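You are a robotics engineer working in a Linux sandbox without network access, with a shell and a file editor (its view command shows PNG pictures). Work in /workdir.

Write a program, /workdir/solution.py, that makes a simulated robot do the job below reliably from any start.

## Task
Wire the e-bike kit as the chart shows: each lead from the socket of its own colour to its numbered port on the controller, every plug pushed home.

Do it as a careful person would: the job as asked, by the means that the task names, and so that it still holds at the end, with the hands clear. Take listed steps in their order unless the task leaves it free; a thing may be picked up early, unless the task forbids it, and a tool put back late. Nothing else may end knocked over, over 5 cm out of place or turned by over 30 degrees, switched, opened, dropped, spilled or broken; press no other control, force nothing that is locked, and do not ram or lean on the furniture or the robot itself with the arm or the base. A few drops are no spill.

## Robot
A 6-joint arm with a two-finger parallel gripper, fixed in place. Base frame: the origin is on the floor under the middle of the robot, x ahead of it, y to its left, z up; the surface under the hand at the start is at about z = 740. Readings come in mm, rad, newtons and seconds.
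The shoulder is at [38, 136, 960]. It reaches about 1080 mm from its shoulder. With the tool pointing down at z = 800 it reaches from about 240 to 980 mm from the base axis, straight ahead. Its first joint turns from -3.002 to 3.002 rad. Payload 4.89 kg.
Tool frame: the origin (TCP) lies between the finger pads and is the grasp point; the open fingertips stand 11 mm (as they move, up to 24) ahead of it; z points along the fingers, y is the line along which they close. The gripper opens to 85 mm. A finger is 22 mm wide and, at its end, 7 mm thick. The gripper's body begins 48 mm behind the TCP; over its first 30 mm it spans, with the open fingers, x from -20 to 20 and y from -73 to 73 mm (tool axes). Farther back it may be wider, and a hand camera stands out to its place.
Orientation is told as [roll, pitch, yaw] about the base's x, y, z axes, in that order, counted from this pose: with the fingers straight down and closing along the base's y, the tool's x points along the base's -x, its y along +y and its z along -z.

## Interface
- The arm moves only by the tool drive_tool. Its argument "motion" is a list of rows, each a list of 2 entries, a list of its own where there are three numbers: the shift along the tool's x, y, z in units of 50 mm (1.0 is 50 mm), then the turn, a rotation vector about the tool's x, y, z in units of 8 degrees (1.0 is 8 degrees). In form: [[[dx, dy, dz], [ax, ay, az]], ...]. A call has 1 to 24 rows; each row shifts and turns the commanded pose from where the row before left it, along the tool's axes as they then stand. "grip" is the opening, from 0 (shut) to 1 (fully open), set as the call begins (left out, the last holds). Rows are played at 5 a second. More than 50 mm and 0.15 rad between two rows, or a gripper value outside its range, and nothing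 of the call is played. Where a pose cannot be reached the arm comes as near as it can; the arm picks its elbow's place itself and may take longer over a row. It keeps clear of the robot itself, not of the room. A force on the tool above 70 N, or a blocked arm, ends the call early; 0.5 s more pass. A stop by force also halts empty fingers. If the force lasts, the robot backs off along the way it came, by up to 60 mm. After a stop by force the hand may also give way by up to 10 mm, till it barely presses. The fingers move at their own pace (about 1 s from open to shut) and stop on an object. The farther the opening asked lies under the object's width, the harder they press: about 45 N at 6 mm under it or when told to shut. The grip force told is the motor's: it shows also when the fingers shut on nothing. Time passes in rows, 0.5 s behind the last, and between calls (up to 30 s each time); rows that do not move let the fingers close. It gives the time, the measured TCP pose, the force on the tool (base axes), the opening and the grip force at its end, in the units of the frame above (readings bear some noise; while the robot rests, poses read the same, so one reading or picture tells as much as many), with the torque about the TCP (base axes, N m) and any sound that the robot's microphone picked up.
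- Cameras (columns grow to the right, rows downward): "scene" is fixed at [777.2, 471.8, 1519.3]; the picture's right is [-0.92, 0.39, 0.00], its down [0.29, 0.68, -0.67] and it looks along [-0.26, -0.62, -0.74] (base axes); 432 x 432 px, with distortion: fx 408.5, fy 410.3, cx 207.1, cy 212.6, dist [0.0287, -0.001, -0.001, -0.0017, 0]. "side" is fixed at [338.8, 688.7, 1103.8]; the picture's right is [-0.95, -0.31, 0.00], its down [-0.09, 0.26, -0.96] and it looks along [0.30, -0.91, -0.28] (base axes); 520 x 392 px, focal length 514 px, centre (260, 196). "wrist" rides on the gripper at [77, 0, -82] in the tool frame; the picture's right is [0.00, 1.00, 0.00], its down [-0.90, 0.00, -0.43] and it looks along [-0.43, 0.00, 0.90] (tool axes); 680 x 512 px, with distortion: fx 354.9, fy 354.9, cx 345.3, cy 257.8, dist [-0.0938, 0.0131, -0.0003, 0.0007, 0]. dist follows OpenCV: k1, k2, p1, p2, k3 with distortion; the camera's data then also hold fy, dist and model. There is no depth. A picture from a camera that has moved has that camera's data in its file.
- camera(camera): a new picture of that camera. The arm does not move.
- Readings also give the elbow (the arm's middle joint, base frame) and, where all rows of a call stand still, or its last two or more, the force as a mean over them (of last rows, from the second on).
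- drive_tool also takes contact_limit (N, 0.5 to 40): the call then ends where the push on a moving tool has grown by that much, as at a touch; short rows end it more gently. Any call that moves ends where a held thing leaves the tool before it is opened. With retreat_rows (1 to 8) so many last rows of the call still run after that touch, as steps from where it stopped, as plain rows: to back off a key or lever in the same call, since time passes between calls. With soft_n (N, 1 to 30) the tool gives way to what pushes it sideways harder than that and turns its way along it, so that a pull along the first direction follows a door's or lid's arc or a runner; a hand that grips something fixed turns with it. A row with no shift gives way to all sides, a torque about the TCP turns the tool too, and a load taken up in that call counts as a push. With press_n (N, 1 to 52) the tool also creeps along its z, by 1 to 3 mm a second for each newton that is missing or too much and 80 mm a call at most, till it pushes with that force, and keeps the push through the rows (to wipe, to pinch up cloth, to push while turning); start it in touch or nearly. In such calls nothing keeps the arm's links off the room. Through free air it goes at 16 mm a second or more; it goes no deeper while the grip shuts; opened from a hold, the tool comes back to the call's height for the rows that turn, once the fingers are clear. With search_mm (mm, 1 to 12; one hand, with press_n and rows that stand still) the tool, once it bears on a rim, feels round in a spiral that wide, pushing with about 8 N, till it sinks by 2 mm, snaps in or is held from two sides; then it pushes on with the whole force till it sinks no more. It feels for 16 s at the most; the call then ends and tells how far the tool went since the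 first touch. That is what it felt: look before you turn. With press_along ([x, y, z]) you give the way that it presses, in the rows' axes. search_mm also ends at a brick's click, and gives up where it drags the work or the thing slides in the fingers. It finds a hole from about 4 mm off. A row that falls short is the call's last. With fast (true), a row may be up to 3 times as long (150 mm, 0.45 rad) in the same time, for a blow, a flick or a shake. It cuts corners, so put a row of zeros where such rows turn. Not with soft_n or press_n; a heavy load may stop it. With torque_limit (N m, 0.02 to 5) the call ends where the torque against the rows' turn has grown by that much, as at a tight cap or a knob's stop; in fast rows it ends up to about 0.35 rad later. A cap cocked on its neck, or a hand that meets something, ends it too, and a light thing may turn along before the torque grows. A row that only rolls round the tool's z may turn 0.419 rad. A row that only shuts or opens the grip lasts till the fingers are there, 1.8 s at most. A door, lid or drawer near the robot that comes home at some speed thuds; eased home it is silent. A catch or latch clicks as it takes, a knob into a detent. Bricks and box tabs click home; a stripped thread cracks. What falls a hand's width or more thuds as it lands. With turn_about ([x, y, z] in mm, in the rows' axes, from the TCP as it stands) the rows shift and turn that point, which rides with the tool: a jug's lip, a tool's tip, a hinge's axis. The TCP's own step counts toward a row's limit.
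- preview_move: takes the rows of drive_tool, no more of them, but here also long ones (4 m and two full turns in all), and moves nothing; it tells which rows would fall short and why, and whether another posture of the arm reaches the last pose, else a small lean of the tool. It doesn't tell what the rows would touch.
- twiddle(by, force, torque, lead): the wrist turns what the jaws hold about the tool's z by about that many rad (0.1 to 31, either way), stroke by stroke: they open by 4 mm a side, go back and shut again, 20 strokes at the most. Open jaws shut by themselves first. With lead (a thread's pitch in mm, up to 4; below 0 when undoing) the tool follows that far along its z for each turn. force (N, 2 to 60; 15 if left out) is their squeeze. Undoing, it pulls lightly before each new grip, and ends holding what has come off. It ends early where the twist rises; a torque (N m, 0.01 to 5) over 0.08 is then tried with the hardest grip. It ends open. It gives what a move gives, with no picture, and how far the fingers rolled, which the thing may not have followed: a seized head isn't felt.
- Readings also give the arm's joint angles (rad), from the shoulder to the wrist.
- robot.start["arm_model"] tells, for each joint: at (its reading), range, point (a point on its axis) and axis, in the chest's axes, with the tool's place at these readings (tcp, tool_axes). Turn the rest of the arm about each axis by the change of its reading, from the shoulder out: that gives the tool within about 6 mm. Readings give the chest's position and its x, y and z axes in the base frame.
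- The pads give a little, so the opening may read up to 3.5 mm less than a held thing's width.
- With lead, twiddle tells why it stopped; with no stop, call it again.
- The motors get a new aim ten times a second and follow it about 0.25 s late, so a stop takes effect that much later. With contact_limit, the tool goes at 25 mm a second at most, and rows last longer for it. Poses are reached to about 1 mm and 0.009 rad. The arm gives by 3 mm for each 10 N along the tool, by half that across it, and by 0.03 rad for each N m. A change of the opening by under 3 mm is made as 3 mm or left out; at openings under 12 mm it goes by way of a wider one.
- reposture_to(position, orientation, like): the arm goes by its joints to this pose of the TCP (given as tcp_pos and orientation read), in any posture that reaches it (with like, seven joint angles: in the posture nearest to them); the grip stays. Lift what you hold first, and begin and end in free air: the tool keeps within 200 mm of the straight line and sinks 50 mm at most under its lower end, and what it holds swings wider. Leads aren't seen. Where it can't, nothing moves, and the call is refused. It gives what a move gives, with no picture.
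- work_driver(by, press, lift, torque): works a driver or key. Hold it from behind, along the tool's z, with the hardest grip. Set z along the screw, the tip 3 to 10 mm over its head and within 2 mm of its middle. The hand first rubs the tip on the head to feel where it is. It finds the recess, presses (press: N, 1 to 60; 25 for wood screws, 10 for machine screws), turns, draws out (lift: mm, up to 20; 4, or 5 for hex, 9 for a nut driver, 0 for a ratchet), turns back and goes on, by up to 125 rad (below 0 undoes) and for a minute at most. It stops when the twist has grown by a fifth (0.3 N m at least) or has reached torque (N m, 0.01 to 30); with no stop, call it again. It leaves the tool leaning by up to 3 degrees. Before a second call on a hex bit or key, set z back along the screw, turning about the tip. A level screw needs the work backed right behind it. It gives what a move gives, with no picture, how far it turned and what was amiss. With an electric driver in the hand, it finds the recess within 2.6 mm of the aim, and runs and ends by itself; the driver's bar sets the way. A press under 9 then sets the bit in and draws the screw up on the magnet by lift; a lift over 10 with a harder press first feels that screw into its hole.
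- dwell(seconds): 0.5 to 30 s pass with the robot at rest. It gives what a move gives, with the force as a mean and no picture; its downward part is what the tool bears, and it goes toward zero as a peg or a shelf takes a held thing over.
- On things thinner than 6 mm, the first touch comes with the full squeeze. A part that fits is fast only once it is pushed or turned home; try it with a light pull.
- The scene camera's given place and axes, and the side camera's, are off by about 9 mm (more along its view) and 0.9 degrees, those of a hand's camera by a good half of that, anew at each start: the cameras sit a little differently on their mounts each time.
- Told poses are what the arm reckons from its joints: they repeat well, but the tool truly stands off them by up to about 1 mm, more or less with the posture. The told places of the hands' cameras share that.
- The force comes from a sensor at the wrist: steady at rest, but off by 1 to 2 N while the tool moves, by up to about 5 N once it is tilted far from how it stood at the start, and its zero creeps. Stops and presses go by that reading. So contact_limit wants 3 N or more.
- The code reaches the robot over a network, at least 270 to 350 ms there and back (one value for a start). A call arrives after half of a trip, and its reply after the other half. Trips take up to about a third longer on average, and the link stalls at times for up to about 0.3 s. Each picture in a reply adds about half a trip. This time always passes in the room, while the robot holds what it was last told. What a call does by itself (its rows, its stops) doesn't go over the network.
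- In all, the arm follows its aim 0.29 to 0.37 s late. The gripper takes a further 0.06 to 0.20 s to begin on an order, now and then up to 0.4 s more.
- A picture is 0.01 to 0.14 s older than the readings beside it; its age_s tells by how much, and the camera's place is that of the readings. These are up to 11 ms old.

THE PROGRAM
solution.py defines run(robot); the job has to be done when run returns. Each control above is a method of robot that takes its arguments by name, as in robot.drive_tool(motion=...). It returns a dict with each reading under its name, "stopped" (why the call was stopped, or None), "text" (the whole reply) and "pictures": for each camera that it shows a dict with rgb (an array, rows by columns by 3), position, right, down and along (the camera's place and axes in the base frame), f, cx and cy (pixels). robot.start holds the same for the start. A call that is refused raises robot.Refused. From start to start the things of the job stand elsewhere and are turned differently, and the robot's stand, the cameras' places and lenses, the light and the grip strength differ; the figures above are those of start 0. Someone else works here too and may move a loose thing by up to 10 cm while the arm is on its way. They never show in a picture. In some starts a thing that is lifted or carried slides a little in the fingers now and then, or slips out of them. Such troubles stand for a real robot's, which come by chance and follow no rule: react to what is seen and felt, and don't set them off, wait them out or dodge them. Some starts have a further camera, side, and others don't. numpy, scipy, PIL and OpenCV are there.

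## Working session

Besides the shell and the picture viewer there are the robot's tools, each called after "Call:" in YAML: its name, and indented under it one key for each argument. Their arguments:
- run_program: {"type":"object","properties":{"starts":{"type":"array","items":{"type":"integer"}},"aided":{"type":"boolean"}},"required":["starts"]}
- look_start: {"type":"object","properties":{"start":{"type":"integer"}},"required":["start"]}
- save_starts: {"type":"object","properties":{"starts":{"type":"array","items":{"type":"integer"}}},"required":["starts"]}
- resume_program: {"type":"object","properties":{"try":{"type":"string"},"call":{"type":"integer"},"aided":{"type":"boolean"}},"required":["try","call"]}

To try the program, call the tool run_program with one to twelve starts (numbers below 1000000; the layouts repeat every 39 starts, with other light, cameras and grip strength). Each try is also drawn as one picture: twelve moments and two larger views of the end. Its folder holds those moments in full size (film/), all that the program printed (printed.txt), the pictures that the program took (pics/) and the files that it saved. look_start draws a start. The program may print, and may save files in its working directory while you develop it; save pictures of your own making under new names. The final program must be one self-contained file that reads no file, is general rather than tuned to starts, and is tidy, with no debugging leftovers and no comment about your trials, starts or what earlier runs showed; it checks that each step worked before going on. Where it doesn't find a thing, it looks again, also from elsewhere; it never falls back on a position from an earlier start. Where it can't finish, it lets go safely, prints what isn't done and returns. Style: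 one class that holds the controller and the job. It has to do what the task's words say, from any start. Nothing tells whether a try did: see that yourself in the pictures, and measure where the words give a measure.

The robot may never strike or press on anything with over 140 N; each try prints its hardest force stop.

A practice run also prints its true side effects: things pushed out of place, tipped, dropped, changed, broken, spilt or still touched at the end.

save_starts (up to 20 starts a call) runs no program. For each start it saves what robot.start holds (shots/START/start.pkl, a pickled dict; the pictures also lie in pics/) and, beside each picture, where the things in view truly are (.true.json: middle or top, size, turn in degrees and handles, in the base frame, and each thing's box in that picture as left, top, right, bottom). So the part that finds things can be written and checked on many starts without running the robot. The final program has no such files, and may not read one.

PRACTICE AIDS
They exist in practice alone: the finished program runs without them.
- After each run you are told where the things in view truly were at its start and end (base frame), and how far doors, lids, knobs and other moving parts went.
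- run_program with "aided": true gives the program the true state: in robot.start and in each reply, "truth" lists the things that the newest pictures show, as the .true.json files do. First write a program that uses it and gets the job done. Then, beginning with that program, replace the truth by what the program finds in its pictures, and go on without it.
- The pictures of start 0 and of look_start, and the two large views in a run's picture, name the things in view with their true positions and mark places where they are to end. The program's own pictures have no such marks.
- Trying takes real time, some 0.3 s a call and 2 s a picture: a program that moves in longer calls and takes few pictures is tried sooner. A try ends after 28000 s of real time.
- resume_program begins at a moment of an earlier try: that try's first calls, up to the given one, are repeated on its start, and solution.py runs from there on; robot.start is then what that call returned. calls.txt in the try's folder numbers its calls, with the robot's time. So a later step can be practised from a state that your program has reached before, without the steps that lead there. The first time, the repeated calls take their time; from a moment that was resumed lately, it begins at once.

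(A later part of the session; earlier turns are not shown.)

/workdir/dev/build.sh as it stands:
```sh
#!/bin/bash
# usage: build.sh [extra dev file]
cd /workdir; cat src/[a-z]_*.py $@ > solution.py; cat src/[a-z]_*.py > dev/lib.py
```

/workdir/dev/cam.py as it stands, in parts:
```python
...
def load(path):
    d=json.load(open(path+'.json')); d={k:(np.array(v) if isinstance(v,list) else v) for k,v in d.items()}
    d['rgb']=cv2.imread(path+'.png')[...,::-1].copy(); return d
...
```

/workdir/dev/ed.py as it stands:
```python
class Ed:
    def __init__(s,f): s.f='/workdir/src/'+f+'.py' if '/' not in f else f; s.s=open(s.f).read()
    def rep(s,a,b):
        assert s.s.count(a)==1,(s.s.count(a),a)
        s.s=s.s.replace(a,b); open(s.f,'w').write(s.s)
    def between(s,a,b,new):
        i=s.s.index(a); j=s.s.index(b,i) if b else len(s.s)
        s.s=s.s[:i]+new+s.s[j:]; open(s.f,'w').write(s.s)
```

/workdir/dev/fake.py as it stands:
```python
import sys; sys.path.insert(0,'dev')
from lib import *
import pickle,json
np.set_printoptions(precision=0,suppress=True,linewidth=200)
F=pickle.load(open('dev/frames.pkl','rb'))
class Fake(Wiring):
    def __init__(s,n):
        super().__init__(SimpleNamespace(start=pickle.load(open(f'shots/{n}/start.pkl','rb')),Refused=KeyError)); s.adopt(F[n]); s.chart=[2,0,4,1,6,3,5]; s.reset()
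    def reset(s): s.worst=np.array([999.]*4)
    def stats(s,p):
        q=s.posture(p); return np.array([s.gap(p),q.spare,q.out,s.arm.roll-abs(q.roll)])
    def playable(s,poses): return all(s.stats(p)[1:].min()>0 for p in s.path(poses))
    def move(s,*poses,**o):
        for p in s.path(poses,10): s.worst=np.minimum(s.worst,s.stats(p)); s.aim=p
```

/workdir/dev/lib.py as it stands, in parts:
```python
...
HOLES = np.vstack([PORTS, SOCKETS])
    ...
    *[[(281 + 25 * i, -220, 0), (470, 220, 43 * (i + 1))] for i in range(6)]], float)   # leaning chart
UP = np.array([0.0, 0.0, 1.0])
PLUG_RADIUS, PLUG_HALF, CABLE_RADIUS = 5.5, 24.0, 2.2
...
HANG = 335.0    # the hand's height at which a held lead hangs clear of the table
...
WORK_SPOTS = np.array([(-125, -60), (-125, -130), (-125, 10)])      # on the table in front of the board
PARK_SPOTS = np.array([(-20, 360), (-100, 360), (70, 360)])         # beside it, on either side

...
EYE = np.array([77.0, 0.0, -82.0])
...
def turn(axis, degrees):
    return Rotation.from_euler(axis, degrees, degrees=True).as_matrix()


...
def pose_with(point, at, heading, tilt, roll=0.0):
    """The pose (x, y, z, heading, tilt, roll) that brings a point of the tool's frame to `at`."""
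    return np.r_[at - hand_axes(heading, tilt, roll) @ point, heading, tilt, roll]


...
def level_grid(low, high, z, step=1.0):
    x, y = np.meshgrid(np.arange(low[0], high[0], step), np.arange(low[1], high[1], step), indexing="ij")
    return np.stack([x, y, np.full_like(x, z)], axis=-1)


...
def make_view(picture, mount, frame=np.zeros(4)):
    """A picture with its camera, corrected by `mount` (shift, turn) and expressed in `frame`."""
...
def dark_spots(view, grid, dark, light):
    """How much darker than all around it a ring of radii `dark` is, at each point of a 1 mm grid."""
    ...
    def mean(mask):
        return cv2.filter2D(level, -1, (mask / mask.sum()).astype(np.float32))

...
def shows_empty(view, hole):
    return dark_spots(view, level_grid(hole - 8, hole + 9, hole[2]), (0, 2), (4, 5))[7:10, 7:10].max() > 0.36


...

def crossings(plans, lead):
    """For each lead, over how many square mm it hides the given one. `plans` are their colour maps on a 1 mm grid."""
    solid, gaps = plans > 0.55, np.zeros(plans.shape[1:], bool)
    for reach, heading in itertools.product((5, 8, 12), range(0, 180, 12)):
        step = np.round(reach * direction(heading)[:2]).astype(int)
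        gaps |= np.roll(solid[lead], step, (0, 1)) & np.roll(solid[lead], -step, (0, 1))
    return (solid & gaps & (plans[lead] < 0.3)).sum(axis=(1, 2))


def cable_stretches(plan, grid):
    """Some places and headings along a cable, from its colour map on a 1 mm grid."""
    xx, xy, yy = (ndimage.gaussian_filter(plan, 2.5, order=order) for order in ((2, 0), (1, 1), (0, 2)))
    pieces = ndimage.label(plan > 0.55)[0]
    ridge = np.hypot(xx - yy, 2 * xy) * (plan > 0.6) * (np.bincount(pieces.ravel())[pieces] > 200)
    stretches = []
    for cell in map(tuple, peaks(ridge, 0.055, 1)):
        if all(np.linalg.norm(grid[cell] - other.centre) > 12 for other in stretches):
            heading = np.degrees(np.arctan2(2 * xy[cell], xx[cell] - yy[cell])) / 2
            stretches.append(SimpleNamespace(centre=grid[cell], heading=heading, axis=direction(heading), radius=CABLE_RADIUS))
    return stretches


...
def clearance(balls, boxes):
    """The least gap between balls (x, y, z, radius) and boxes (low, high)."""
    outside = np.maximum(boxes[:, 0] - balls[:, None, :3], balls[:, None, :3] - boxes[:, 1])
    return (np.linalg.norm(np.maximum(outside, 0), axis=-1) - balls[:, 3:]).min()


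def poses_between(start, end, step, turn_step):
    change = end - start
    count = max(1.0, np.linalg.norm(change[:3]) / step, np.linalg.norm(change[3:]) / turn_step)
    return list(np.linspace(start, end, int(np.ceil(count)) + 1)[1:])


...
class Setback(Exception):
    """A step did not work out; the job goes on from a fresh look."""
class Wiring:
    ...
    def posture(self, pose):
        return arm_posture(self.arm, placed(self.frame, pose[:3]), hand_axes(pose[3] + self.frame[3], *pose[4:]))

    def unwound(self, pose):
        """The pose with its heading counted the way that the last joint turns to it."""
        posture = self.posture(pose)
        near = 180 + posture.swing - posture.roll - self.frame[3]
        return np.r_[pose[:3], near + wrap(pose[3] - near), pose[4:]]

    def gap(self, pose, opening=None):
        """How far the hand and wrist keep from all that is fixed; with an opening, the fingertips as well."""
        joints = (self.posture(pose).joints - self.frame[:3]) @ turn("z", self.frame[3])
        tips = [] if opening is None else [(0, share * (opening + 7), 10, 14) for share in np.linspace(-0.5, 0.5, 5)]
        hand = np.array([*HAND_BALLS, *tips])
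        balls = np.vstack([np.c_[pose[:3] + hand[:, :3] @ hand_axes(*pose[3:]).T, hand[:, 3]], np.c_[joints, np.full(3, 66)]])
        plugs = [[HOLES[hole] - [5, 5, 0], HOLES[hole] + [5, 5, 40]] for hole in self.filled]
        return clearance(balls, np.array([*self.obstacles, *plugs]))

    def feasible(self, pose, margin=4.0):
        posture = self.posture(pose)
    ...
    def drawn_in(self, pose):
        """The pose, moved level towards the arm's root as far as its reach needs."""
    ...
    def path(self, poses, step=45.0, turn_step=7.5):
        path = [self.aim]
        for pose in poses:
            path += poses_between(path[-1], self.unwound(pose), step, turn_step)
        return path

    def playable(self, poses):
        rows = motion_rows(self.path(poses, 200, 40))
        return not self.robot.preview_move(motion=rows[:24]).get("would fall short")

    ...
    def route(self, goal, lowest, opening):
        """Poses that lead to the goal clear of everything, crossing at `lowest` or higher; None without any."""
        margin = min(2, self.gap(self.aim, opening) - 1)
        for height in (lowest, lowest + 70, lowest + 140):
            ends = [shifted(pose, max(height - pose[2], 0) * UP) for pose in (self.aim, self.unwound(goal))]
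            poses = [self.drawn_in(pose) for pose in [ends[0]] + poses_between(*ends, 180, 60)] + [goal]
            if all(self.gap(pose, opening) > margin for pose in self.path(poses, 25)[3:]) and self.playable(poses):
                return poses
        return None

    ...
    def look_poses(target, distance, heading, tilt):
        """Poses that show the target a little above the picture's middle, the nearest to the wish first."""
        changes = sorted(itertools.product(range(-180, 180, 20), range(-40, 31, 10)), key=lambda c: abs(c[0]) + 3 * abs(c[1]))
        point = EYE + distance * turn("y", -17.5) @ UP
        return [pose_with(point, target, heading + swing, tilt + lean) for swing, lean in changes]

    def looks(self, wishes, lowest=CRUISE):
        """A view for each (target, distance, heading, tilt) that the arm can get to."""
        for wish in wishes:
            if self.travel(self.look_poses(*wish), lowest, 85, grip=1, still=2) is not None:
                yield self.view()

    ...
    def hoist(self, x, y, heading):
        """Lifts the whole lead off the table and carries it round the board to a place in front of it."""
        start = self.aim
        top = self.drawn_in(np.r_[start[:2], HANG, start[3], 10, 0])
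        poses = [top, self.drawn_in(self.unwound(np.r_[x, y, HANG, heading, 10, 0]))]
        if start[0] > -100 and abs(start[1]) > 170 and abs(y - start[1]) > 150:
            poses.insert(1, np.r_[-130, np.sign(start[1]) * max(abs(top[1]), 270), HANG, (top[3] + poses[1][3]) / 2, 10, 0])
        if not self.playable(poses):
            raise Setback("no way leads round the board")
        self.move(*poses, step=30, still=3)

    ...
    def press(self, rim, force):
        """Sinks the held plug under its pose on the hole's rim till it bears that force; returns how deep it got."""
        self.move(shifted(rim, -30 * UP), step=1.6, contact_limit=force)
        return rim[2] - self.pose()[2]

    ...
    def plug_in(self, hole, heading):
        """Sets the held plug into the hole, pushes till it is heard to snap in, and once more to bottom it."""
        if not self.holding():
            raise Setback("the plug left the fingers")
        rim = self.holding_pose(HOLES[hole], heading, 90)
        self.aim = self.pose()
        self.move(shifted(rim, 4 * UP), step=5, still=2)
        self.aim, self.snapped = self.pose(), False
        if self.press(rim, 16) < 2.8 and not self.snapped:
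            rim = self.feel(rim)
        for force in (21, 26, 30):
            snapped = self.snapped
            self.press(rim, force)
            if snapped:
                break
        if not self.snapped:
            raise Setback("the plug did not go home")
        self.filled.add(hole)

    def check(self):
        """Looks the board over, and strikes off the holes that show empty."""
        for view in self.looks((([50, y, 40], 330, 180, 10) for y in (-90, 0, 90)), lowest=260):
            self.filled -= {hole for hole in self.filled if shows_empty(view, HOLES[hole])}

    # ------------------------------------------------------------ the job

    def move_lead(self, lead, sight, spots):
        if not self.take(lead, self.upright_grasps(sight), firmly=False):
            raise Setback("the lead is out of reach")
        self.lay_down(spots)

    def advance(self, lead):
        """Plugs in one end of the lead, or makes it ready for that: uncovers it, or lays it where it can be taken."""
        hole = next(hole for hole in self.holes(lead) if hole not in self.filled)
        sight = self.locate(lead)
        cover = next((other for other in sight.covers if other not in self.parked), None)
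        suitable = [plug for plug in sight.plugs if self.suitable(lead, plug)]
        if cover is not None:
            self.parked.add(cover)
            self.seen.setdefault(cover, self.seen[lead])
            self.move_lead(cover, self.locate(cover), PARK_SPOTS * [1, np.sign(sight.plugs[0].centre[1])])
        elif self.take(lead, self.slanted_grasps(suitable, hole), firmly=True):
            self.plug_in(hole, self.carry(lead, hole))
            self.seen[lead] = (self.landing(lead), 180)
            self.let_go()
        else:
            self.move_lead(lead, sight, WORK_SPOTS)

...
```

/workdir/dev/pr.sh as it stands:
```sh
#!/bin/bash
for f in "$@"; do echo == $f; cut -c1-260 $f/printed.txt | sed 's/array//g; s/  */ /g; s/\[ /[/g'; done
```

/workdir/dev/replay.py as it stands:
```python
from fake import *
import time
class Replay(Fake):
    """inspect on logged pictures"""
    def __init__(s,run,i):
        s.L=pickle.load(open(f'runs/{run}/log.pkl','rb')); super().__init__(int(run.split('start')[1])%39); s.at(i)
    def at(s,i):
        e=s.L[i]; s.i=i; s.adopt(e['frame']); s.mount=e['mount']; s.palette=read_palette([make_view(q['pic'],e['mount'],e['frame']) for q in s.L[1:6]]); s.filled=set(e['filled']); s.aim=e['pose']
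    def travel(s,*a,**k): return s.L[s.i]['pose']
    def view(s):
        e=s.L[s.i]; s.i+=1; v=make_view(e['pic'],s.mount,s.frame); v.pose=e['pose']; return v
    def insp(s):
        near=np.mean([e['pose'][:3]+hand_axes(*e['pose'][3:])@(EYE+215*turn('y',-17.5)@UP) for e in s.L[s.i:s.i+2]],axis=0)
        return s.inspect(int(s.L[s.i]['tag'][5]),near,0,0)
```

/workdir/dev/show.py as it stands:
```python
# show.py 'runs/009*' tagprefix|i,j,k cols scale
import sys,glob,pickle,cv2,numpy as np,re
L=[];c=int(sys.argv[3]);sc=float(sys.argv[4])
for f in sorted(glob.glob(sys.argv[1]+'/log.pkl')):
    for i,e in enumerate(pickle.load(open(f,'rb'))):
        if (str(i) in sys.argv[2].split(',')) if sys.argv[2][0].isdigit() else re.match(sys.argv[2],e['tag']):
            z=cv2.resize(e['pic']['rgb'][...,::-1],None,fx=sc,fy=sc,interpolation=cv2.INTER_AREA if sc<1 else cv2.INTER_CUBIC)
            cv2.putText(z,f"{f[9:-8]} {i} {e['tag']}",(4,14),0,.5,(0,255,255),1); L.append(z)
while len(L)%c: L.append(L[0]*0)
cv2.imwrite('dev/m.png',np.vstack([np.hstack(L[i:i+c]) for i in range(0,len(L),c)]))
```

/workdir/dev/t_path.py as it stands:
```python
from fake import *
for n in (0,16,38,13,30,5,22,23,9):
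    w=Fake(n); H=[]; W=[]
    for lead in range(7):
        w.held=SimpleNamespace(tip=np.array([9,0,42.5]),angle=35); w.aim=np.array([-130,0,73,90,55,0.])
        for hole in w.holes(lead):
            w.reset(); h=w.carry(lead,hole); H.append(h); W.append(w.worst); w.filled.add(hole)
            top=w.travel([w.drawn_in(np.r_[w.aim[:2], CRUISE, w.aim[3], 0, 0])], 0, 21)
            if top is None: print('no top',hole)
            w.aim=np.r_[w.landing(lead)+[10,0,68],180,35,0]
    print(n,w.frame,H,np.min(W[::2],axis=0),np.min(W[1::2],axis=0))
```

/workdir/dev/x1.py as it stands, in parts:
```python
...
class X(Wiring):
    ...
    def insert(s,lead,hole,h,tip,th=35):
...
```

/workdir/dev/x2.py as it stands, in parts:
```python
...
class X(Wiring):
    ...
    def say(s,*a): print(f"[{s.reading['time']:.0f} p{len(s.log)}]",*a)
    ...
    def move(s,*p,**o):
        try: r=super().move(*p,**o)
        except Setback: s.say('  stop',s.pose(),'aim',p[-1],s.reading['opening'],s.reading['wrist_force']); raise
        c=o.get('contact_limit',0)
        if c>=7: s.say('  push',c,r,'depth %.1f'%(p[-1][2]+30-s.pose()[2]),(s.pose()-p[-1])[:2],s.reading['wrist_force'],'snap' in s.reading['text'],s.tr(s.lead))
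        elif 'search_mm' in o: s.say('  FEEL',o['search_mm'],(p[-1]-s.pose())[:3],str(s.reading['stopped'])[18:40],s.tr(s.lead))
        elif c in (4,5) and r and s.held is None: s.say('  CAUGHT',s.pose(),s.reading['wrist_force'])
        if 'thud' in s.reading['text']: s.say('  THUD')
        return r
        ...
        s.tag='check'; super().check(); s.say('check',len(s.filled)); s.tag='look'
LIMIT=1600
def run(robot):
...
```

```bash
cd /workdir && dev/pr.sh runs/018_start20 | sed 's/\[(\[.*//' | grep -v -E 'over|push (16|21)' | sed -n '/^\[28[0-9] /,$p' | cut -c1-150; python3 dev/show.py runs/018_start6 59,60,61 3 0.8
```

```text
[289 p23] purple [171.6 -284.6 5.5] h56 p-0 s0.99 c1 [139. -264. 5.5] h58 p-0 s0.98 c-1 19 [4, 6] 
[298 p25] white NONE 
[346 p33] white [249.5 272.3 5.5] h-58 p-0 s0.86 c-1 [215.3 251.6 5.5] h-58 p-0 s0.84 c1 19 
[362 p33] HELD [247.7 276.2 75.6 301.8 14. -0.3] [22.7 0. 26.4] 76.0 11.5 c -1
[362 p33] lay [-20. -360.]
[408 p35] purple [139.1 -264. 5.5] h57 p-0 s0.97 c-1 [171.6 -284.5 5.5] h56 p-0 s0.97 c1 18 [4, 6] 
[418 p37] orange [29.4 -274.7 5.5] h111 p-0 s0.97 c-1 [58.3 -270.2 5.5] h75 p-0 s0.97 c1 14 [2] 
[433 p37] HELD [29.6 -277.3 75.8 110.8 0. 0.2] [26.5 0. 20.2] 90.0 11.5 c -1
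[433 p37] lay [-20. -360.]
[476 p39] purple NONE 
[505 p43] purple [25.4 -363.4 12.1] h29 p5 s1.00 c1 [9.5 -326.5 5.5] h34 p-0 s0.89 c-1 12 [4, 6] 
[522 p43] held [-3.4 -335.5 72.4 34.7 54.8 0.1] [9. 0. 42.3] 35.2 11.5 c -1
[567 p46] purple [-125.1 32.5 9. ] h-169 p14 s0.99 c1 0 
[582 p46] held [-116.6 34.2 76.7 191.1 33. 0. ] [13.5 0. 37.2] 43.1 12.1 c -1
[604 p47] push 26 True depth 10.6 [-0.3 -0.4] [-2.6, -1.4, 3.7] False 
[623 p49] blue [-133.9 260.2 5.5] h-68 p-0 s1.00 c-1 [-170.7 244.8 5.5] h-68 p-0 s0.99 c1 19 
[638 p49] held [-176.7 259.9 72.2 293.1 55.1 0.5] [9.1 0. 42.8] 34.9 11.5 c 1
[682 p52] blue [-159.4 -12.8 9.5] h-168 p13 s0.99 c1 0 
[697 p52] held [-147.2 -10.2 76.2 191.9 42. 0. ] [11.7 0. 39.8] 34.8 11.5 c 1
[734 p55] white [-88.1 -419.8 5.5] h-98 p-0 s0.80 c-1 [21 21] [-174.3 -327. 5.5] h-136 p-0 s0.71 c1 19 [6] 
[750 p55] HELD [-171.9 -324.2 73.5 223.8 -0.1 0.1] [27.6 0. 18.1] 90.1 11.2 c 1
[750 p55] lay [-125 -60]
[784 p57] white [-93.2 -6. 5.5] h74 p-0 s0.81 c1 [-190. 7.8 5.5] h97 p-0 s0.77 c-1 18 
[801 p57] held [-187.7 -8.6 72.4 97. 55.3 0.2] [9. 0. 43.] 34.7 11.5 c -1
[830 p58] push 26 True depth 10.2 [0.3 -0.5] [-1.0, -0.7, 2.2] False 
[847 p60] white [-91.5 -19. 14.7] h-160 p33 s0.91 c1 0 
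[862 p60] held [-85.8 -16.9 84.7 200.2 22.1 -0. ] [11.2 0. 40.8] 34.9 12.4 c -1
[900 p63] yellow [174.7 305.6 5.5] h-95 p-0 s0.98 c-1 [135.1 308.5 5.5] h-94 p-0 s0.96 c1 19 
[915 p63] held [135.5 324.4 72.5 265.8 55.1 -0.3] [8.9 0. 42.4] 35.0 11.5 c 1
[959 p66] yellow [-160.4 -79.6 8.6] h-178 p15 s0.97 c1 0 
[974 p66] held [-148.4 -79.1 75.6 182.3 40.4 -0. ] [11.6 0. 40.4] 34.6 11.5 c 1
[1012 p69] orange [-0.2 -416.1 5.5] h-17 p-0 s0.96 c1 [-3.6 -382.9 5.5] h-28 p-0 s0.93 c-1 20 
[1036 p69] HELD [-6.3 -380.9 73.5 -27.8 -0.2 0.3] [27.4 0. 18.2] 89.9 12.1 c -1
[1036 p69] lay [-125 -60]
[1076 p71] orange [-91.9 -115.9 5.5] h-62 p-0 s0.95 c-1 [-161.2 -155.9 5.5] h-79 p-0 s0.93 c1 17 
[1092 p71] held [-99.1 -102.3 72.3 298.4 55.1 0. ] [8.5 0. 42.1] 34.9 12.1 c -1
[1116 p72] push 26 True depth 10.0 [0.7 -0.3] [-1.1, 1.2, 3.9] True 
[1119 p72] push 30 True depth 13.7 [0.3 -0.4] [-0.7, 0.5, 1.8] False 
[1136 p74] orange [-103.2 -14.1 12.9] h-169 p31 s0.98 c1 0 
[1151 p74] held [-96.4 -12.8 82.6 191. 24.5 0. ] [11.8 0. 41.6] 34.9 12.4 c -1
[1191 p78] check 14
All seven leads are wired.
[1191 p78] END 14
 
```

View /workdir/dev/m.png

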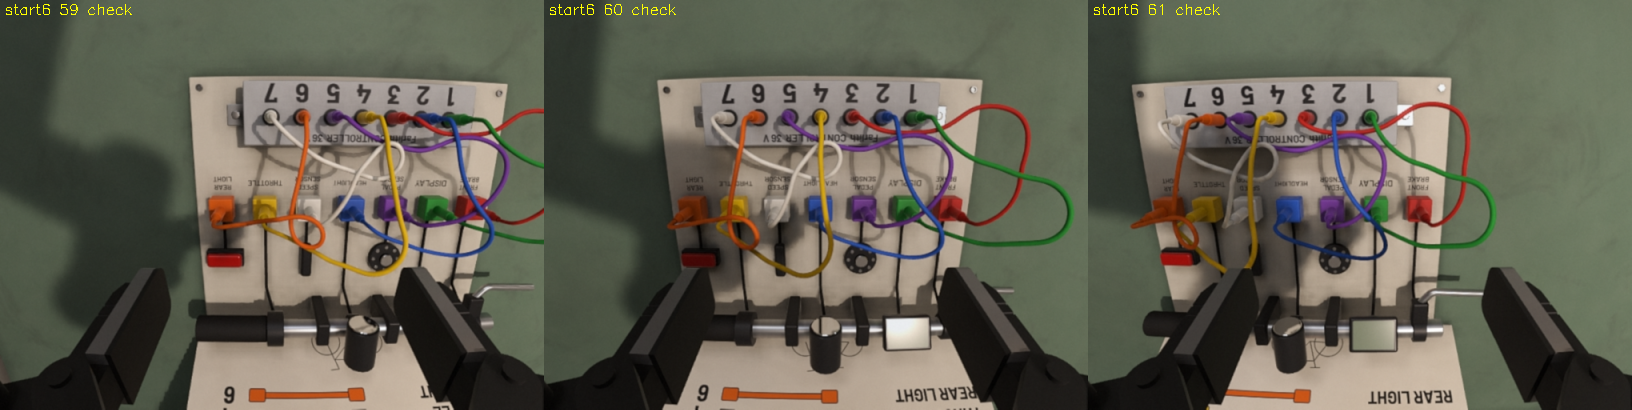

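```bash
cd /workdir && grep -E ' 11(0[5-9]|1[0-9]|2[0-2])\.' runs/018_start20/calls.txt | tr '\n' ';'; echo; grep -E ' (59[5-9]|60[0-6])\.' runs/018_start20/calls.txt | tr '\n' ';'; echo; cat runs/018*/printed.txt | grep -E 'push (26|30)' | sed 's/\[(\[.*//' ; cat runs/018*/printed.txt | grep -E 'push 21' | awk '{print $7}' | sort -n | tr '\n' ' '; echo;  cat runs/018*/printed.txt | grep -E 'push 16.*\] False' | awk '{print $7}' | sort -n | tr '\n' ' '; python3 dev/show.py runs/018_start20 21,22,23,33,35,37,41,53,67 3 0.7
```

```text
478 1105.2 s drive_tool;479 1105.5 s camera;480 1107.2 s drive_tool;481 1110.4 s drive_tool;482 1113.0 s drive_tool;483 1116.1 s drive_tool;484 1119.1 s drive_tool;485 1120.7 s drive_tool;
263 598.3 s drive_tool;264 601.1 s drive_tool;265 603.7 s drive_tool;266 605.2 s drive_tool;
[604 p47]   push 26 True depth 10.6 [-0.3 -0.4] [-2.6, -1.4, 3.7] False 
[830 p58]   push 26 True depth 10.2 [ 0.3 -0.5] [-1.0, -0.7, 2.2] False 
[1116 p72]   push 26 True depth 10.0 [ 0.7 -0.3] [-1.1, 1.2, 3.9] True 
[1119 p72]   push 30 True depth 13.7 [ 0.3 -0.4] [-0.7, 0.5, 1.8] False 
[415 p29]   push 26 True depth 13.3 [ 0.5 -0.5] [1.1, 0.9, -2.7] False 
[484 p32]   push 26 True depth 7.9 [ 0.8 -0.6] [0.2, -1.0, 0.4] False 
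[538 p35]   push 26 True depth 10.0 [ 0.7 -0.6] [0.6, 1.5, 3.3] False 
[1077 p65]   push 26 True depth 10.4 [ 0.2 -0.3] [0.2, 2.5, 3.1] False 
5.6 7.8 8.0 8.1 8.1 8.2 8.2 8.4 8.5 8.8 8.9 9.0 9.0 9.1 9.1 9.1 9.2 9.2 9.2 9.2 9.3 9.3 9.3 9.3 9.4 9.4 9.4 9.4 9.4 9.4 9.4 9.5 9.5 9.5 9.5 9.5 9.6 9.6 9.6 9.6 9.6 9.6 9.6 9.7 9.7 9.7 9.7 9.7 9.7 9.7 9.8 9.8 9.8 9.8 9.8 9.8 9.9 9.9 10.0 10.0 10.0 10.0 10.0 10.0 10.0 10.0 10.0 10.0 10.1 10.1 10.1 10.1 10.1 10.1 10.1 10.1 10.1 10.1 10.1 10.2 10.2 10.2 10.2 10.2 10.2 10.2 10.2 10.2 10.2 10.2 10.3 10.4 10.4 10.4 10.4 10.4 10.4 10.4 10.5 10.5 10.5 10.5 10.5 10.5 10.6 10.7 10.7 10.8 10.8 10.9 11.3 11.6 
0.3 4.9 6.4 6.7 7.8 8.2 8.4 
```

View /workdir/dev/m.png

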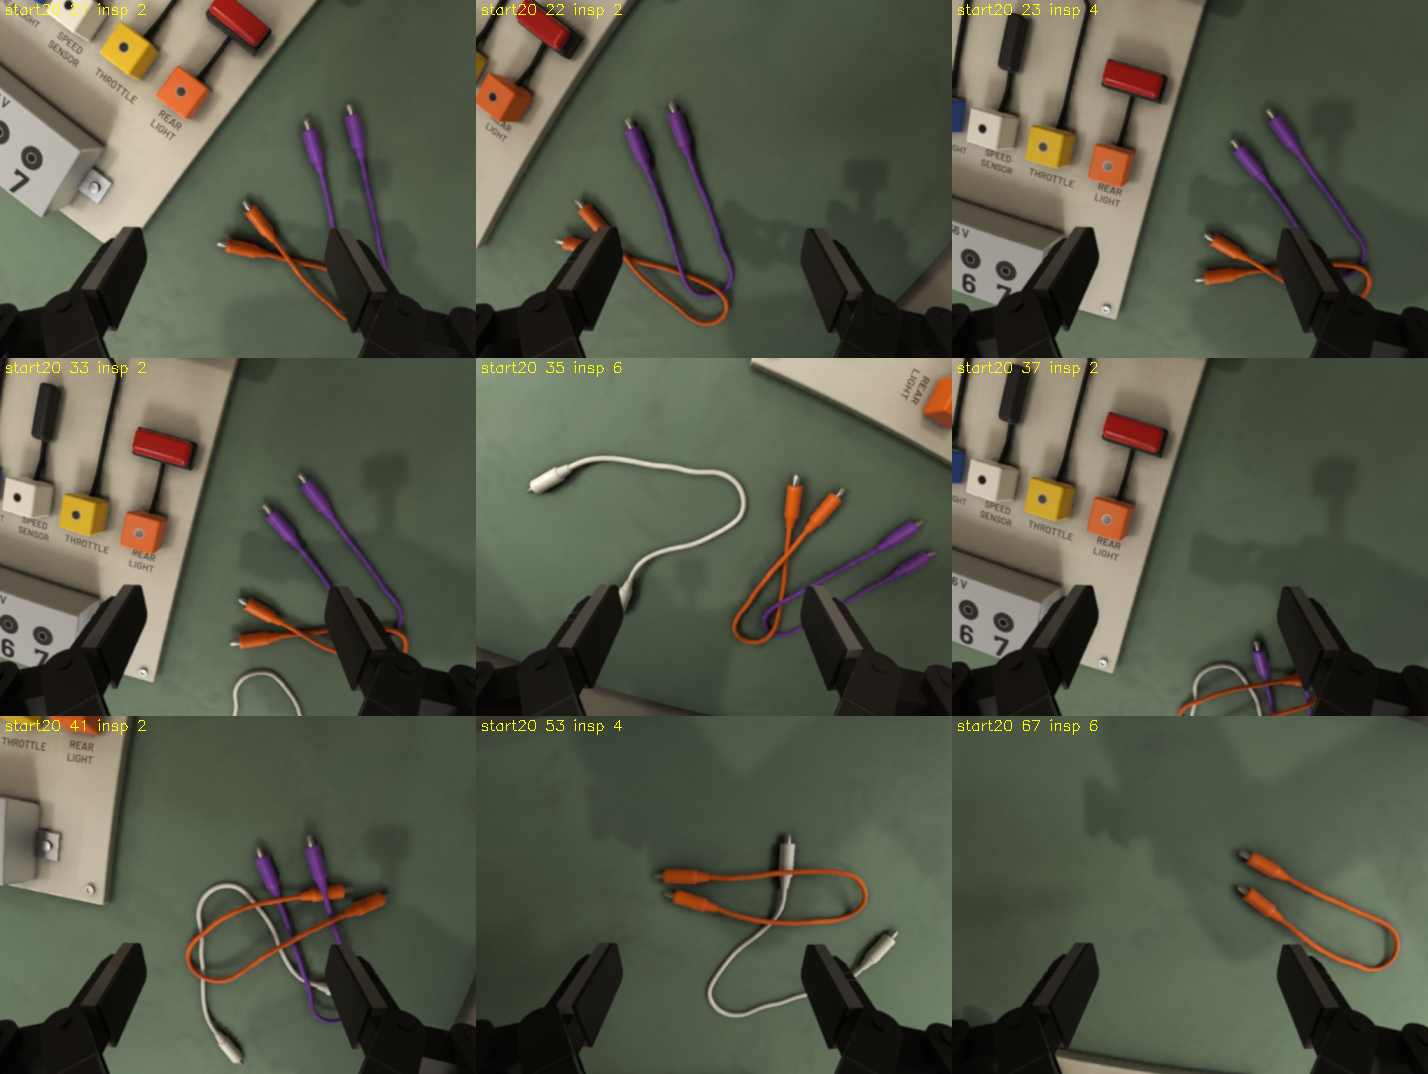

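```bash
cd /workdir && cat > dev/t_cross.py <<'E'
from replay import *
import lib
old=lib.crossings
def cr(plans,lead):
    o=old(plans,lead); out=[o]
    for k in (3,4):
        p=plans.copy(); q=ndimage.grey_opening(plans,(1,k,k)); q[lead]=p[lead]; out.append(old(q,lead))
    print('  ',*out); return o
lib.crossings=cr
for a in sys.argv[1:]:
    run,i=a.split(':'); w=Replay(run,int(i)); print(a,w.L[int(i)]['tag'],end=''); S=w.insp()
w=Replay('018_start1',35); print(w.stats(np.array([264,327,96,213,27,0.])), w.L[34]['pose'],w.stats(w.L[34]['pose']))
E
grep -E '\] (red|green|purple|blue|white|yellow|orange) .* [0-9]+ \[[0-9, ]+\]' runs/01[58]*/printed.txt | sed -E 's/runs.(.*).printed.txt:.[0-9]+ p([0-9]+). ([a-z]+) .* [0-9]+ (\[[0-9, ]+\]).*/\1 \2 \3 \4/' | awk '{print $1":"$2-2}' | xargs python3 dev/t_cross.py
```

```text
015_start30:9 insp 0   [ 0  0  0  0 25  0 70] [ 0  0  0  0  0  0 70] [ 0  0  0  0  0  0 70]
015_start30:13 insp 0   [ 0  0  0  0 37  0 79] [ 0  0  0  0  0  0 79] [ 0  0  0  0  0  0 79]
015_start30:15 insp 6   [ 14   0   0   0 103   0   0] [14  0  0  0 96  0  0] [14  0  0  0 96  0  0]
015_start30:17 insp 0   [ 0  0  0  0 35  0  0] [0 0 0 0 0 0 0] [0 0 0 0 0 0 0]
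015_start5:9 insp 0   [ 0  0  0  0 19  0 43] [ 0  0  0  0  0  0 40] [ 0  0  0  0  0  0 37]
015_start5:11 insp 6   [64  0  0  0  2  0  0] [64  0  0  0  0  0  0] [64  0  0  0  0  0  0]
015_start5:13 insp 0   [ 0  0  0  0 24  0  0] [0 0 0 0 0 0 0] [0 0 0 0 0 0 0]
015_start5:17 insp 0   [ 0  0  0  0 28  0  0] [ 0  0  0  0 23  0  0] [ 0  0  0  0 23  0  0]
018_start13:21 insp 2   [11  0  0  0  6  0 29] [ 0  0  0  0  6  0 29] [ 0  0  0  0  0  0 28]
018_start13:23 insp 6   [13  0 52  0  7  0  0] [ 0  0 49  0  0  0  0] [ 0  0 46  0  0  0  0]
018_start20:21 insp 2   [ 8  0  0  0 63  0 37] [ 0  0  0  0  5  0 37] [ 0  0  0  0  0  0 31]
018_start20:33 insp 2   [12  0  0  0 55  0 45] [ 0  0  0  0 41  0 45] [ 0  0  0  0  4  0 45]
018_start20:35 insp 6   [14  0 48  0  5  0  0] [ 0  0 44  0  0  0  0] [ 0  0 44  0  0  0  0]
018_start20:41 insp 2   [ 62   0   0   0  87   0 162] [  0   0   0   0  20   0 158] [  0   0   0   0  19   0 136]
018_start20:53 insp 4   [  0   0   0   0   0   0 105] [  0   0   0   0   0   0 105] [  0   0   0   0   0   0 105]
018_start26:9 insp 0   [ 0  0  0  0 29  0  0] [0 0 0 0 0 0 0] [0 0 0 0 0 0 0]
018_start26:13 insp 0   [ 0  0  0  0 90  0  0] [ 0  0  0  0 26  0  0] [ 0  0  0  0 23  0  0]
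018_start26:37 insp 4   [ 0  0  0  0  0  0 35] [ 0  0  0  0  0  0 35] [ 0  0  0  0  0  0 35]
018_start26:41 insp 4   [ 0  0  0  0  0  0 76] [ 0  0  0  0  0  0 76] [ 0  0  0  0  0  0 76]
018_start27:15 insp 1   [ 0  0  0  0  0 44  0] [ 0  0  0  0  0 43  0] [ 0  0  0  0  0 37  0]
018_start27:35 insp 3   [ 0  0  0  0 22 42  0] [ 0  0  0  0 21 40  0] [ 0  0  0  0 21 40  0]
018_start27:39 insp 3   [ 0  0  0  0  0 26  0] [ 0  0  0  0  0 26  0] [ 0  0  0  0  0 26  0]
018_start32:9 insp 0   [ 0  0  0  0 42  0  0] [0 0 0 0 0 0 0] [0 0 0 0 0 0 0]
018_start32:13 insp 0   [ 0  0  0  0 83  0  0] [ 0  0  0  0 42  0  0] [ 0  0  0  0 42  0  0]
018_start32:19 insp 1   [  0   0   0   0   0 100   0] [  0   0   0   0   0 100   0] [  0   0   0   0   0 100   0]
018_start32:41 insp 4   [ 0  0  0  0  0  0 47] [ 0  0  0  0  0  0 47] [ 0  0  0  0  0  0 47]
018_start32:43 insp 4   [ 0  0  0  0  0  0 25] [ 0  0  0  0  0  0 25] [ 0  0  0  0  0  0 25]
018_start32:47 insp 4   [ 0  0  0  0  0  0 27] [ 0  0  0  0  0  0 27] [ 0  0  0  0  0  0 27]
[ 48.   1. 805. 149.] [273. 373. 120. 188.  15.  -0.] [ 69.  23. 778. 172.]
```

```bash
cd /workdir && cat > dev/pics.py <<'E'
# pics.py cols scale run:i ...
import sys,pickle,cv2,numpy as np
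L=[];c=int(sys.argv[1]);sc=float(sys.argv[2]);C={}
for a in sys.argv[3:]:
    r,ii=a.split(':')
    if r not in C: C={r:pickle.load(open(f'runs/{r}/log.pkl','rb'))}
    for i in ii.split(','):
        e=C[r][int(i)]; z=cv2.resize(e['pic']['rgb'][...,::-1],None,fx=sc,fy=sc,interpolation=cv2.INTER_AREA)
        cv2.putText(z,f"{r} {i} {e['tag']}",(4,14),0,.5,(0,255,255),1); L.append(z)
while len(L)%c: L.append(L[0]*0)
cv2.imwrite('dev/m.png',np.vstack([np.hstack(L[i:i+c]) for i in range(0,len(L),c)]))
E
python3 dev/pics.py 4 0.55 018_start26:13,37,41 018_start27:15,35,39 018_start32:13,19,41,43,47 018_start13:21
```

```text
(no output)
```

View /workdir/dev/m.png

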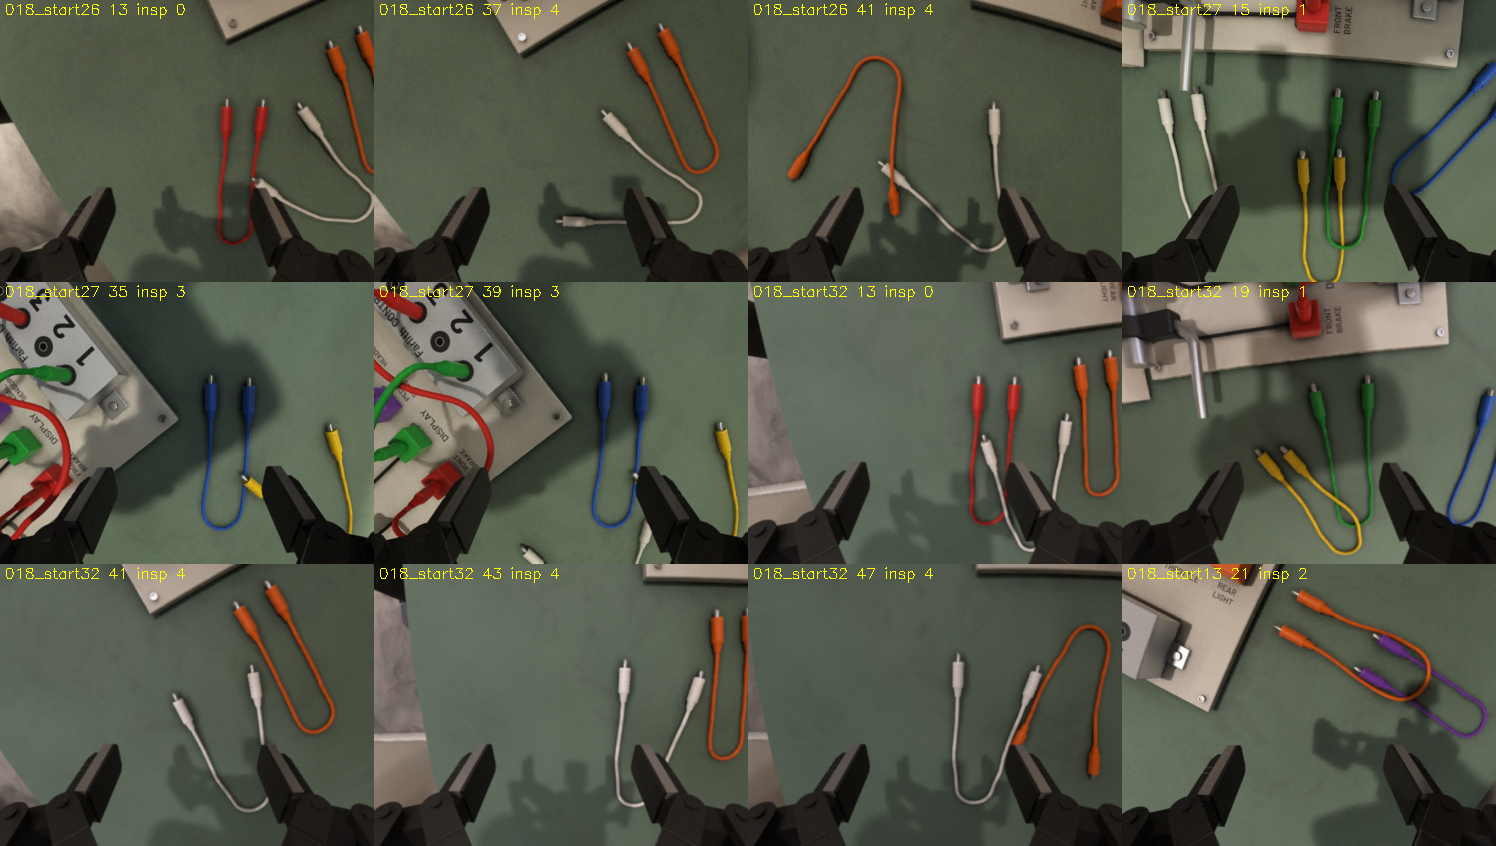

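```bash
cd /workdir && cat > /tmp/e.py <<'E'
import sys; sys.path.insert(0,'dev')
from ed import Ed
e=Ed('b_see')
e.rep('''def crossings(plans, lead):
    """For each lead, over how many square mm it hides the given one. `plans` are their colour maps on a 1 mm grid."""
    solid, gaps = plans > 0.55, np.zeros(plans.shape[1:], bool)
''','''def solid_parts(plan, least):
    """Where a colour map on a 1 mm grid shows pieces as thick as a cable and of at least that area."""
    pieces = ndimage.label(ndimage.grey_opening(plan, (3, 3)) > 0.55)[0]
    return (pieces > 0) & (np.bincount(pieces.ravel())[pieces] > least)


def crossings(plans, lead):
    """For each lead, over how many square mm it hides the given one. `plans` are their colour maps on a 1 mm grid."""
    solid, gaps = np.array([solid_parts(plan, 120) for plan in plans]), np.zeros(plans.shape[1:], bool)
''')
e.rep('''    pieces = ndimage.label(plan > 0.55)[0]
    ridge = np.hypot(xx - yy, 2 * xy) * (plan > 0.6) * (np.bincount(pieces.ravel())[pieces] > 200)
''','''    ridge = np.hypot(xx - yy, 2 * xy) * solid_parts(plan, 200)
''')
e=Ed('a_geo')
e.rep("PARK_SPOTS = np.array([(-20, 360), (-100, 360), (70, 360)])         # beside it, on either side","PARK_SPOTS = np.array([(x, y) for x in (-130, -80, -30, 20, 70) for y in (-360, 360)])      # beside it")
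e.rep("UP = np.array([0.0, 0.0, 1.0])","WIRED_SPACE = np.array([(-25, -200, 0), (190, 230, 175)], float)        # what the loops of wired leads take up\nUP = np.array([0.0, 0.0, 1.0])")
e=Ed('d_job')
e.rep('''        plugs = [[HOLES[hole] - [5, 5, 0], HOLES[hole] + [5, 5, 40]] for hole in self.filled]
        return clearance(balls, np.array([*self.obstacles, *plugs]))
''','''        plugs = [[HOLES[hole] - [5, 5, 0], HOLES[hole] + [5, 5, 40]] for hole in self.filled]
        loops = [WIRED_SPACE] if opening == 85 and len(self.filled) > 1 else []
        return clearance(balls, np.array([*self.obstacles, *plugs, *loops]))
''')
e.rep('''"""How far the hand and wrist keep from all that is fixed; with an opening, the fingertips as well."""''','''"""How far the hand and wrist keep from all that is fixed.

        With an opening the fingertips count as well; wide open, they also shun the wired leads, which they could hook.
        """''')
e.rep('''            if all(self.gap(pose, opening) > margin for pose in self.path(poses, 25)[3:]) and self.playable(poses):
''','''            clear = all(self.gap(pose, opening) > margin and self.posture(pose).spare > 4 for pose in self.path(poses, 25)[3:])
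            if clear and self.playable(poses):
''')
e.rep("poses_between(*ends, 180, 60)","poses_between(*ends, 150, 30)")
e.rep('''        changes = sorted(itertools.product(range(-180, 180, 20), range(-40, 31, 10)), key=lambda c: abs(c[0]) + 3 * abs(c[1]))
        point = EYE + distance * turn("y", -17.5) @ UP
        return [pose_with(point, target, heading + swing, tilt + lean) for swing, lean in changes]
''','''        changes = itertools.product(range(-180, 180, 20), range(-40, 31, 10), (0, 45, 90))
        for swing, lean, farther in sorted(changes, key=lambda change: np.abs(change) @ [1, 3, 2]):
            yield pose_with(EYE + (distance + farther) * turn("y", -17.5) @ UP, target, heading + swing, tilt + lean)
''')
e.between('''        start = self.aim
        top =''','''        if not self.playable(poses):
            raise Setback("no way leads round''','''        ends = [self.drawn_in(self.unwound(np.r_[spot, HANG, way, 10, 0])) for spot, way in ((self.aim[:2], self.aim[3]), ((x, y), heading))]
        around = [np.r_[-130, np.sign(end[1]) * max(abs(end[1]), 270), np.mean(ends, axis=0)[2:]] for end in ends
                  if end[0] > -100 and abs(end[1]) > 170 and abs(ends[0][1] - ends[1][1]) > 150]
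        poses = [ends[0], *around, ends[1]]
''')
e.between('''        for force in (21, 26, 30):''','''        self.filled.add(hole)''','''        for force in (21, 26, 30):
            if not self.snapped:
                self.press(rim, force)
        if not self.snapped:
            raise Setback("the plug did not go home")
        self.press(rim, 21)
''')
e.between('''        """Looks the board over''','''    # ------------------------------------------------------------ the job''','''        """Looks the board over, and strikes off the holes that show empty in most views."""
        views = list(self.looks((([50, y, 40], 330, 180, 10) for y in (-90, 0, 90)), lowest=260))
        self.filled -= {hole for hole in self.filled if sum(shows_empty(view, HOLES[hole]) for view in views) > 1}

''')
e.rep("PARK_SPOTS * [1, np.sign(sight.plugs[0].centre[1])]","PARK_SPOTS")
E
python3 /tmp/e.py; dev/build.sh dev/x2.py; ls runs/018_start20/film | head -30 | tr '\n' ' '
cat > dev/t_cross.py <<'E'
from replay import *
import lib
old=lib.crossings
def cr(plans,lead):
    o=old(plans,lead); print(' ',o,end=''); return o
lib.crossings=cr
for a in sys.argv[1:]:
    run,i=a.split(':'); w=Replay(run,int(i)); print(a,w.L[int(i)]['tag'],end=''); S=w.insp(); print(len(S.cable))
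E
grep -E '\] (red|green|purple|blue|white|yellow|orange) .* [0-9]+ \[[0-9, ]+\]' runs/01[58]*/printed.txt | sed -E 's/runs.(.*).printed.txt:.[0-9]+ p([0-9]+). ([a-z]+) .* [0-9]+ (\[[0-9, ]+\]).*/\1 \2 \3 \4/' | awk '{print $1":"$2-2}' | xargs python3 dev/t_cross.py 015_start30:11
cat > dev/t_empty.py <<'E'
from fake import *
import glob
F_,E_=[],[]
for f in sorted(glob.glob('runs/01[2458]*/log.pkl')):
    L=pickle.load(open(f,'rb')); e=L[-1]
    def sc(q): 
        v=make_view(q['pic'],e['mount'],e['frame']); return [dark_spots(v, level_grid(h - 8, h + 9, h[2]), (0, 2), (4, 5))[7:10, 7:10].max() for h in HOLES]
    C=[sc(q) for q in L if q['tag']=='check' and len(q['filled'])==14]
    print(f[5:-8],'empty min %.2f'%min(sc(L[1])),'filled', np.sort(C,axis=0).max(axis=1)*100 if C else '')
E
python3 dev/t_empty.py
```

```text
00_0s.png 01_39s.png 02_82s.png 03_145s.png 04_207s.png 05_292s.png 06_406s.png 07_561s.png 08_731s.png 09_908s.png 10_1069s.png 11_1192s.png 015_start30:11 insp 4  [0 0 0 0 0 0 0]20
015_start30:9 insp 0  [ 0  0  0  0  0  0 70]17
015_start30:13 insp 0  [ 0  0  0  0  0  0 77]19
015_start30:15 insp 6  [14  0  0  0 90  0  0]19
015_start30:17 insp 0  [0 0 0 0 0 0 0]17
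015_start5:9 insp 0  [ 0  0  0  0  0  0 40]20
015_start5:11 insp 6  [61  0  0  0  0  0  0]19
015_start5:13 insp 0  [0 0 0 0 0 0 0]20
015_start5:17 insp 0  [ 0  0  0  0 22  0  0]18
018_start13:21 insp 2  [ 0  0  0  0  0  0 29]19
018_start13:23 insp 6  [ 0  0 49  0  0  0  0]21
018_start20:21 insp 2  [ 0  0  0  0  0  0 34]19
018_start20:33 insp 2  [ 0  0  0  0  0  0 42]18
018_start20:35 insp 6  [ 0  0 43  0  0  0  0]14
018_start20:41 insp 2  [  0   0   0   0  19   0 139]11
018_start20:53 insp 4  [ 0  0  0  0  0  0 88]19
018_start26:9 insp 0  [0 0 0 0 0 0 0]19
018_start26:13 insp 0  [ 0  0  0  0 23  0  0]19
018_start26:37 insp 4  [0 0 0 0 0 0 0]19
018_start26:41 insp 4  [ 0  0  0  0  0  0 20]16
018_start27:15 insp 1  [ 0  0  0  0  0 43  0]18
018_start27:35 insp 3  [ 0  0  0  0  0 38  0]20
018_start27:39 insp 3  [ 0  0  0  0  0 24  0]20
018_start32:9 insp 0  [0 0 0 0 0 0 0]19
018_start32:13 insp 0  [ 0  0  0  0 39  0  0]21
018_start32:19 insp 1  [  0   0   0   0   0 100   0]16
018_start32:41 insp 4  [0 0 0 0 0 0 0]18
018_start32:43 insp 4  [0 0 0 0 0 0 0]19
018_start32:47 insp 4  [ 0  0  0  0  0  0 27]19
012_start13 empty min 0.00 filled [ 0.  2. 14.]
012_start16 empty min 0.00 filled [ 0.  2. 14.]
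012_start30 empty min 0.00 filled 
012_start7 empty min 0.00 filled [ 1.  2. 20.]
014_start22 empty min 0.00 filled 
014_start23 empty min 0.00 filled 
014_start26 empty min 0.00 filled [ 0.  0. 17.]
014_start30 empty min 0.00 filled 
014_start36 empty min 0.00 filled [ 0.  2. 13.]
014_start38 empty min 0.00 filled [0. 7. 9.]
014_start5 empty min 0.00 filled 
014_start9 empty min 0.00 filled [0. 0. 8.]
015_start22 empty min 0.00 filled [ 0.  4. 16.]
015_start23 empty min 0.00 filled [0. 0. 5.]
015_start30 empty min 0.00 filled [ 0.  6. 20.]
015_start5 empty min 0.00 filled [ 0.  4. 11.]
018_start1 empty min 0.00 filled [0. 0. 5.]
018_start13 empty min 0.00 filled [ 0.  1. 11.]
018_start20 empty min 0.00 filled [0. 0. 8.]
018_start26 empty min 0.00 filled [0. 0. 9.]
018_start27 empty min 0.00 filled [ 0.  6. 18.]
018_start28 empty min 0.00 filled [ 0.  3. 25.]
018_start32 empty min 0.00 filled [0. 4. 9.]
018_start6 empty min 0.00 filled [43.]
```

```bash
cd /workdir && python3 - <<'E'
import sys; sys.path.insert(0,'dev')
from ed import Ed
e=Ed('dev/x2.py')
e.rep("        if 'thud' in","        k=str(s.reading['stopped'])[:25]\n        if k not in KNOWN: KNOWN.add(k); s.say('  STOPTEXT',s.reading['stopped'],o)\n        if 'thud' in")
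e.rep("LIMIT=1600","LIMIT=1600; KNOWN={'None'}")
from fake import *
for r in ('018_start6','018_start27','014_start38'):
    L=pickle.load(open(f'runs/{r}/log.pkl','rb')); e=L[-1]
    for q in L[:2]:
        v=make_view(q['pic'],e['mount'],e['frame']); print(np.array([100*dark_spots(v, level_grid(h - 8, h + 9, h[2]), (0, 2), (4, 5))[7:10, 7:10].max() for h in HOLES]))
E
dev/build.sh dev/x2.py; python3 dev/t_path.py | cut -c1-25,95-
```

```text
[ 0.  0.  0.  0.  7. 35. 52. 60. 60. 60. 60. 60. 60. 60.]
[ 0.  0.  0. 46. 60. 60. 60. 60. 60. 60. 60. 60. 60. 60.]
[ 0.  7. 38. 37. 51. 39. 51. 60. 60. 60. 60. 60. 60. 60.]
[ 0.  0.  0. 33. 60. 58. 60. 60. 60. 60. 60. 60. 60. 60.]
[ 0.  0.  0.  0.  0.  0. 38. 60. 60. 60. 60. 60. 60. 60.]
[ 0.  0.  0. 38. 59. 58. 60. 60. 60. 60. 60. 60. 60. 60.]
0 [ 532 -190  740    0] [ [ 12. 314. 162.  98.] [ 42. 101. 379.  22.]
16 [ 514 -136  740    0] ] [ 12. 349. 134.  88.] [ 42. 147. 359.  23.]
38 [574   6 740   0] [17012. 370. 203.  66.] [ 42. 170. 421.  35.]
13 [ 742 -140  740    0] ] [ 12. 213. 383.  88.] [ 42.  14. 593.  33.]
30 [736 -48 740  -2] [17012. 252. 378.  74.] [ 42.  15. 589.  39.]
5 [ 628 -236  740    0] [ [ 12. 239. 276. 102.] [ 42.  16. 483.  24.]
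22 [ 590 -198  740    0] ] [ 12. 281. 228.  98.] [ 42.  52. 440.  24.]
23 [732 -70 740   0] [17012. 245. 372.  79.] [ 42.  16. 583.  36.]
9 [ 570 -174  740    0] [ [ 12. 304. 202.  94.] [ 42.  82. 418.  24.]
```

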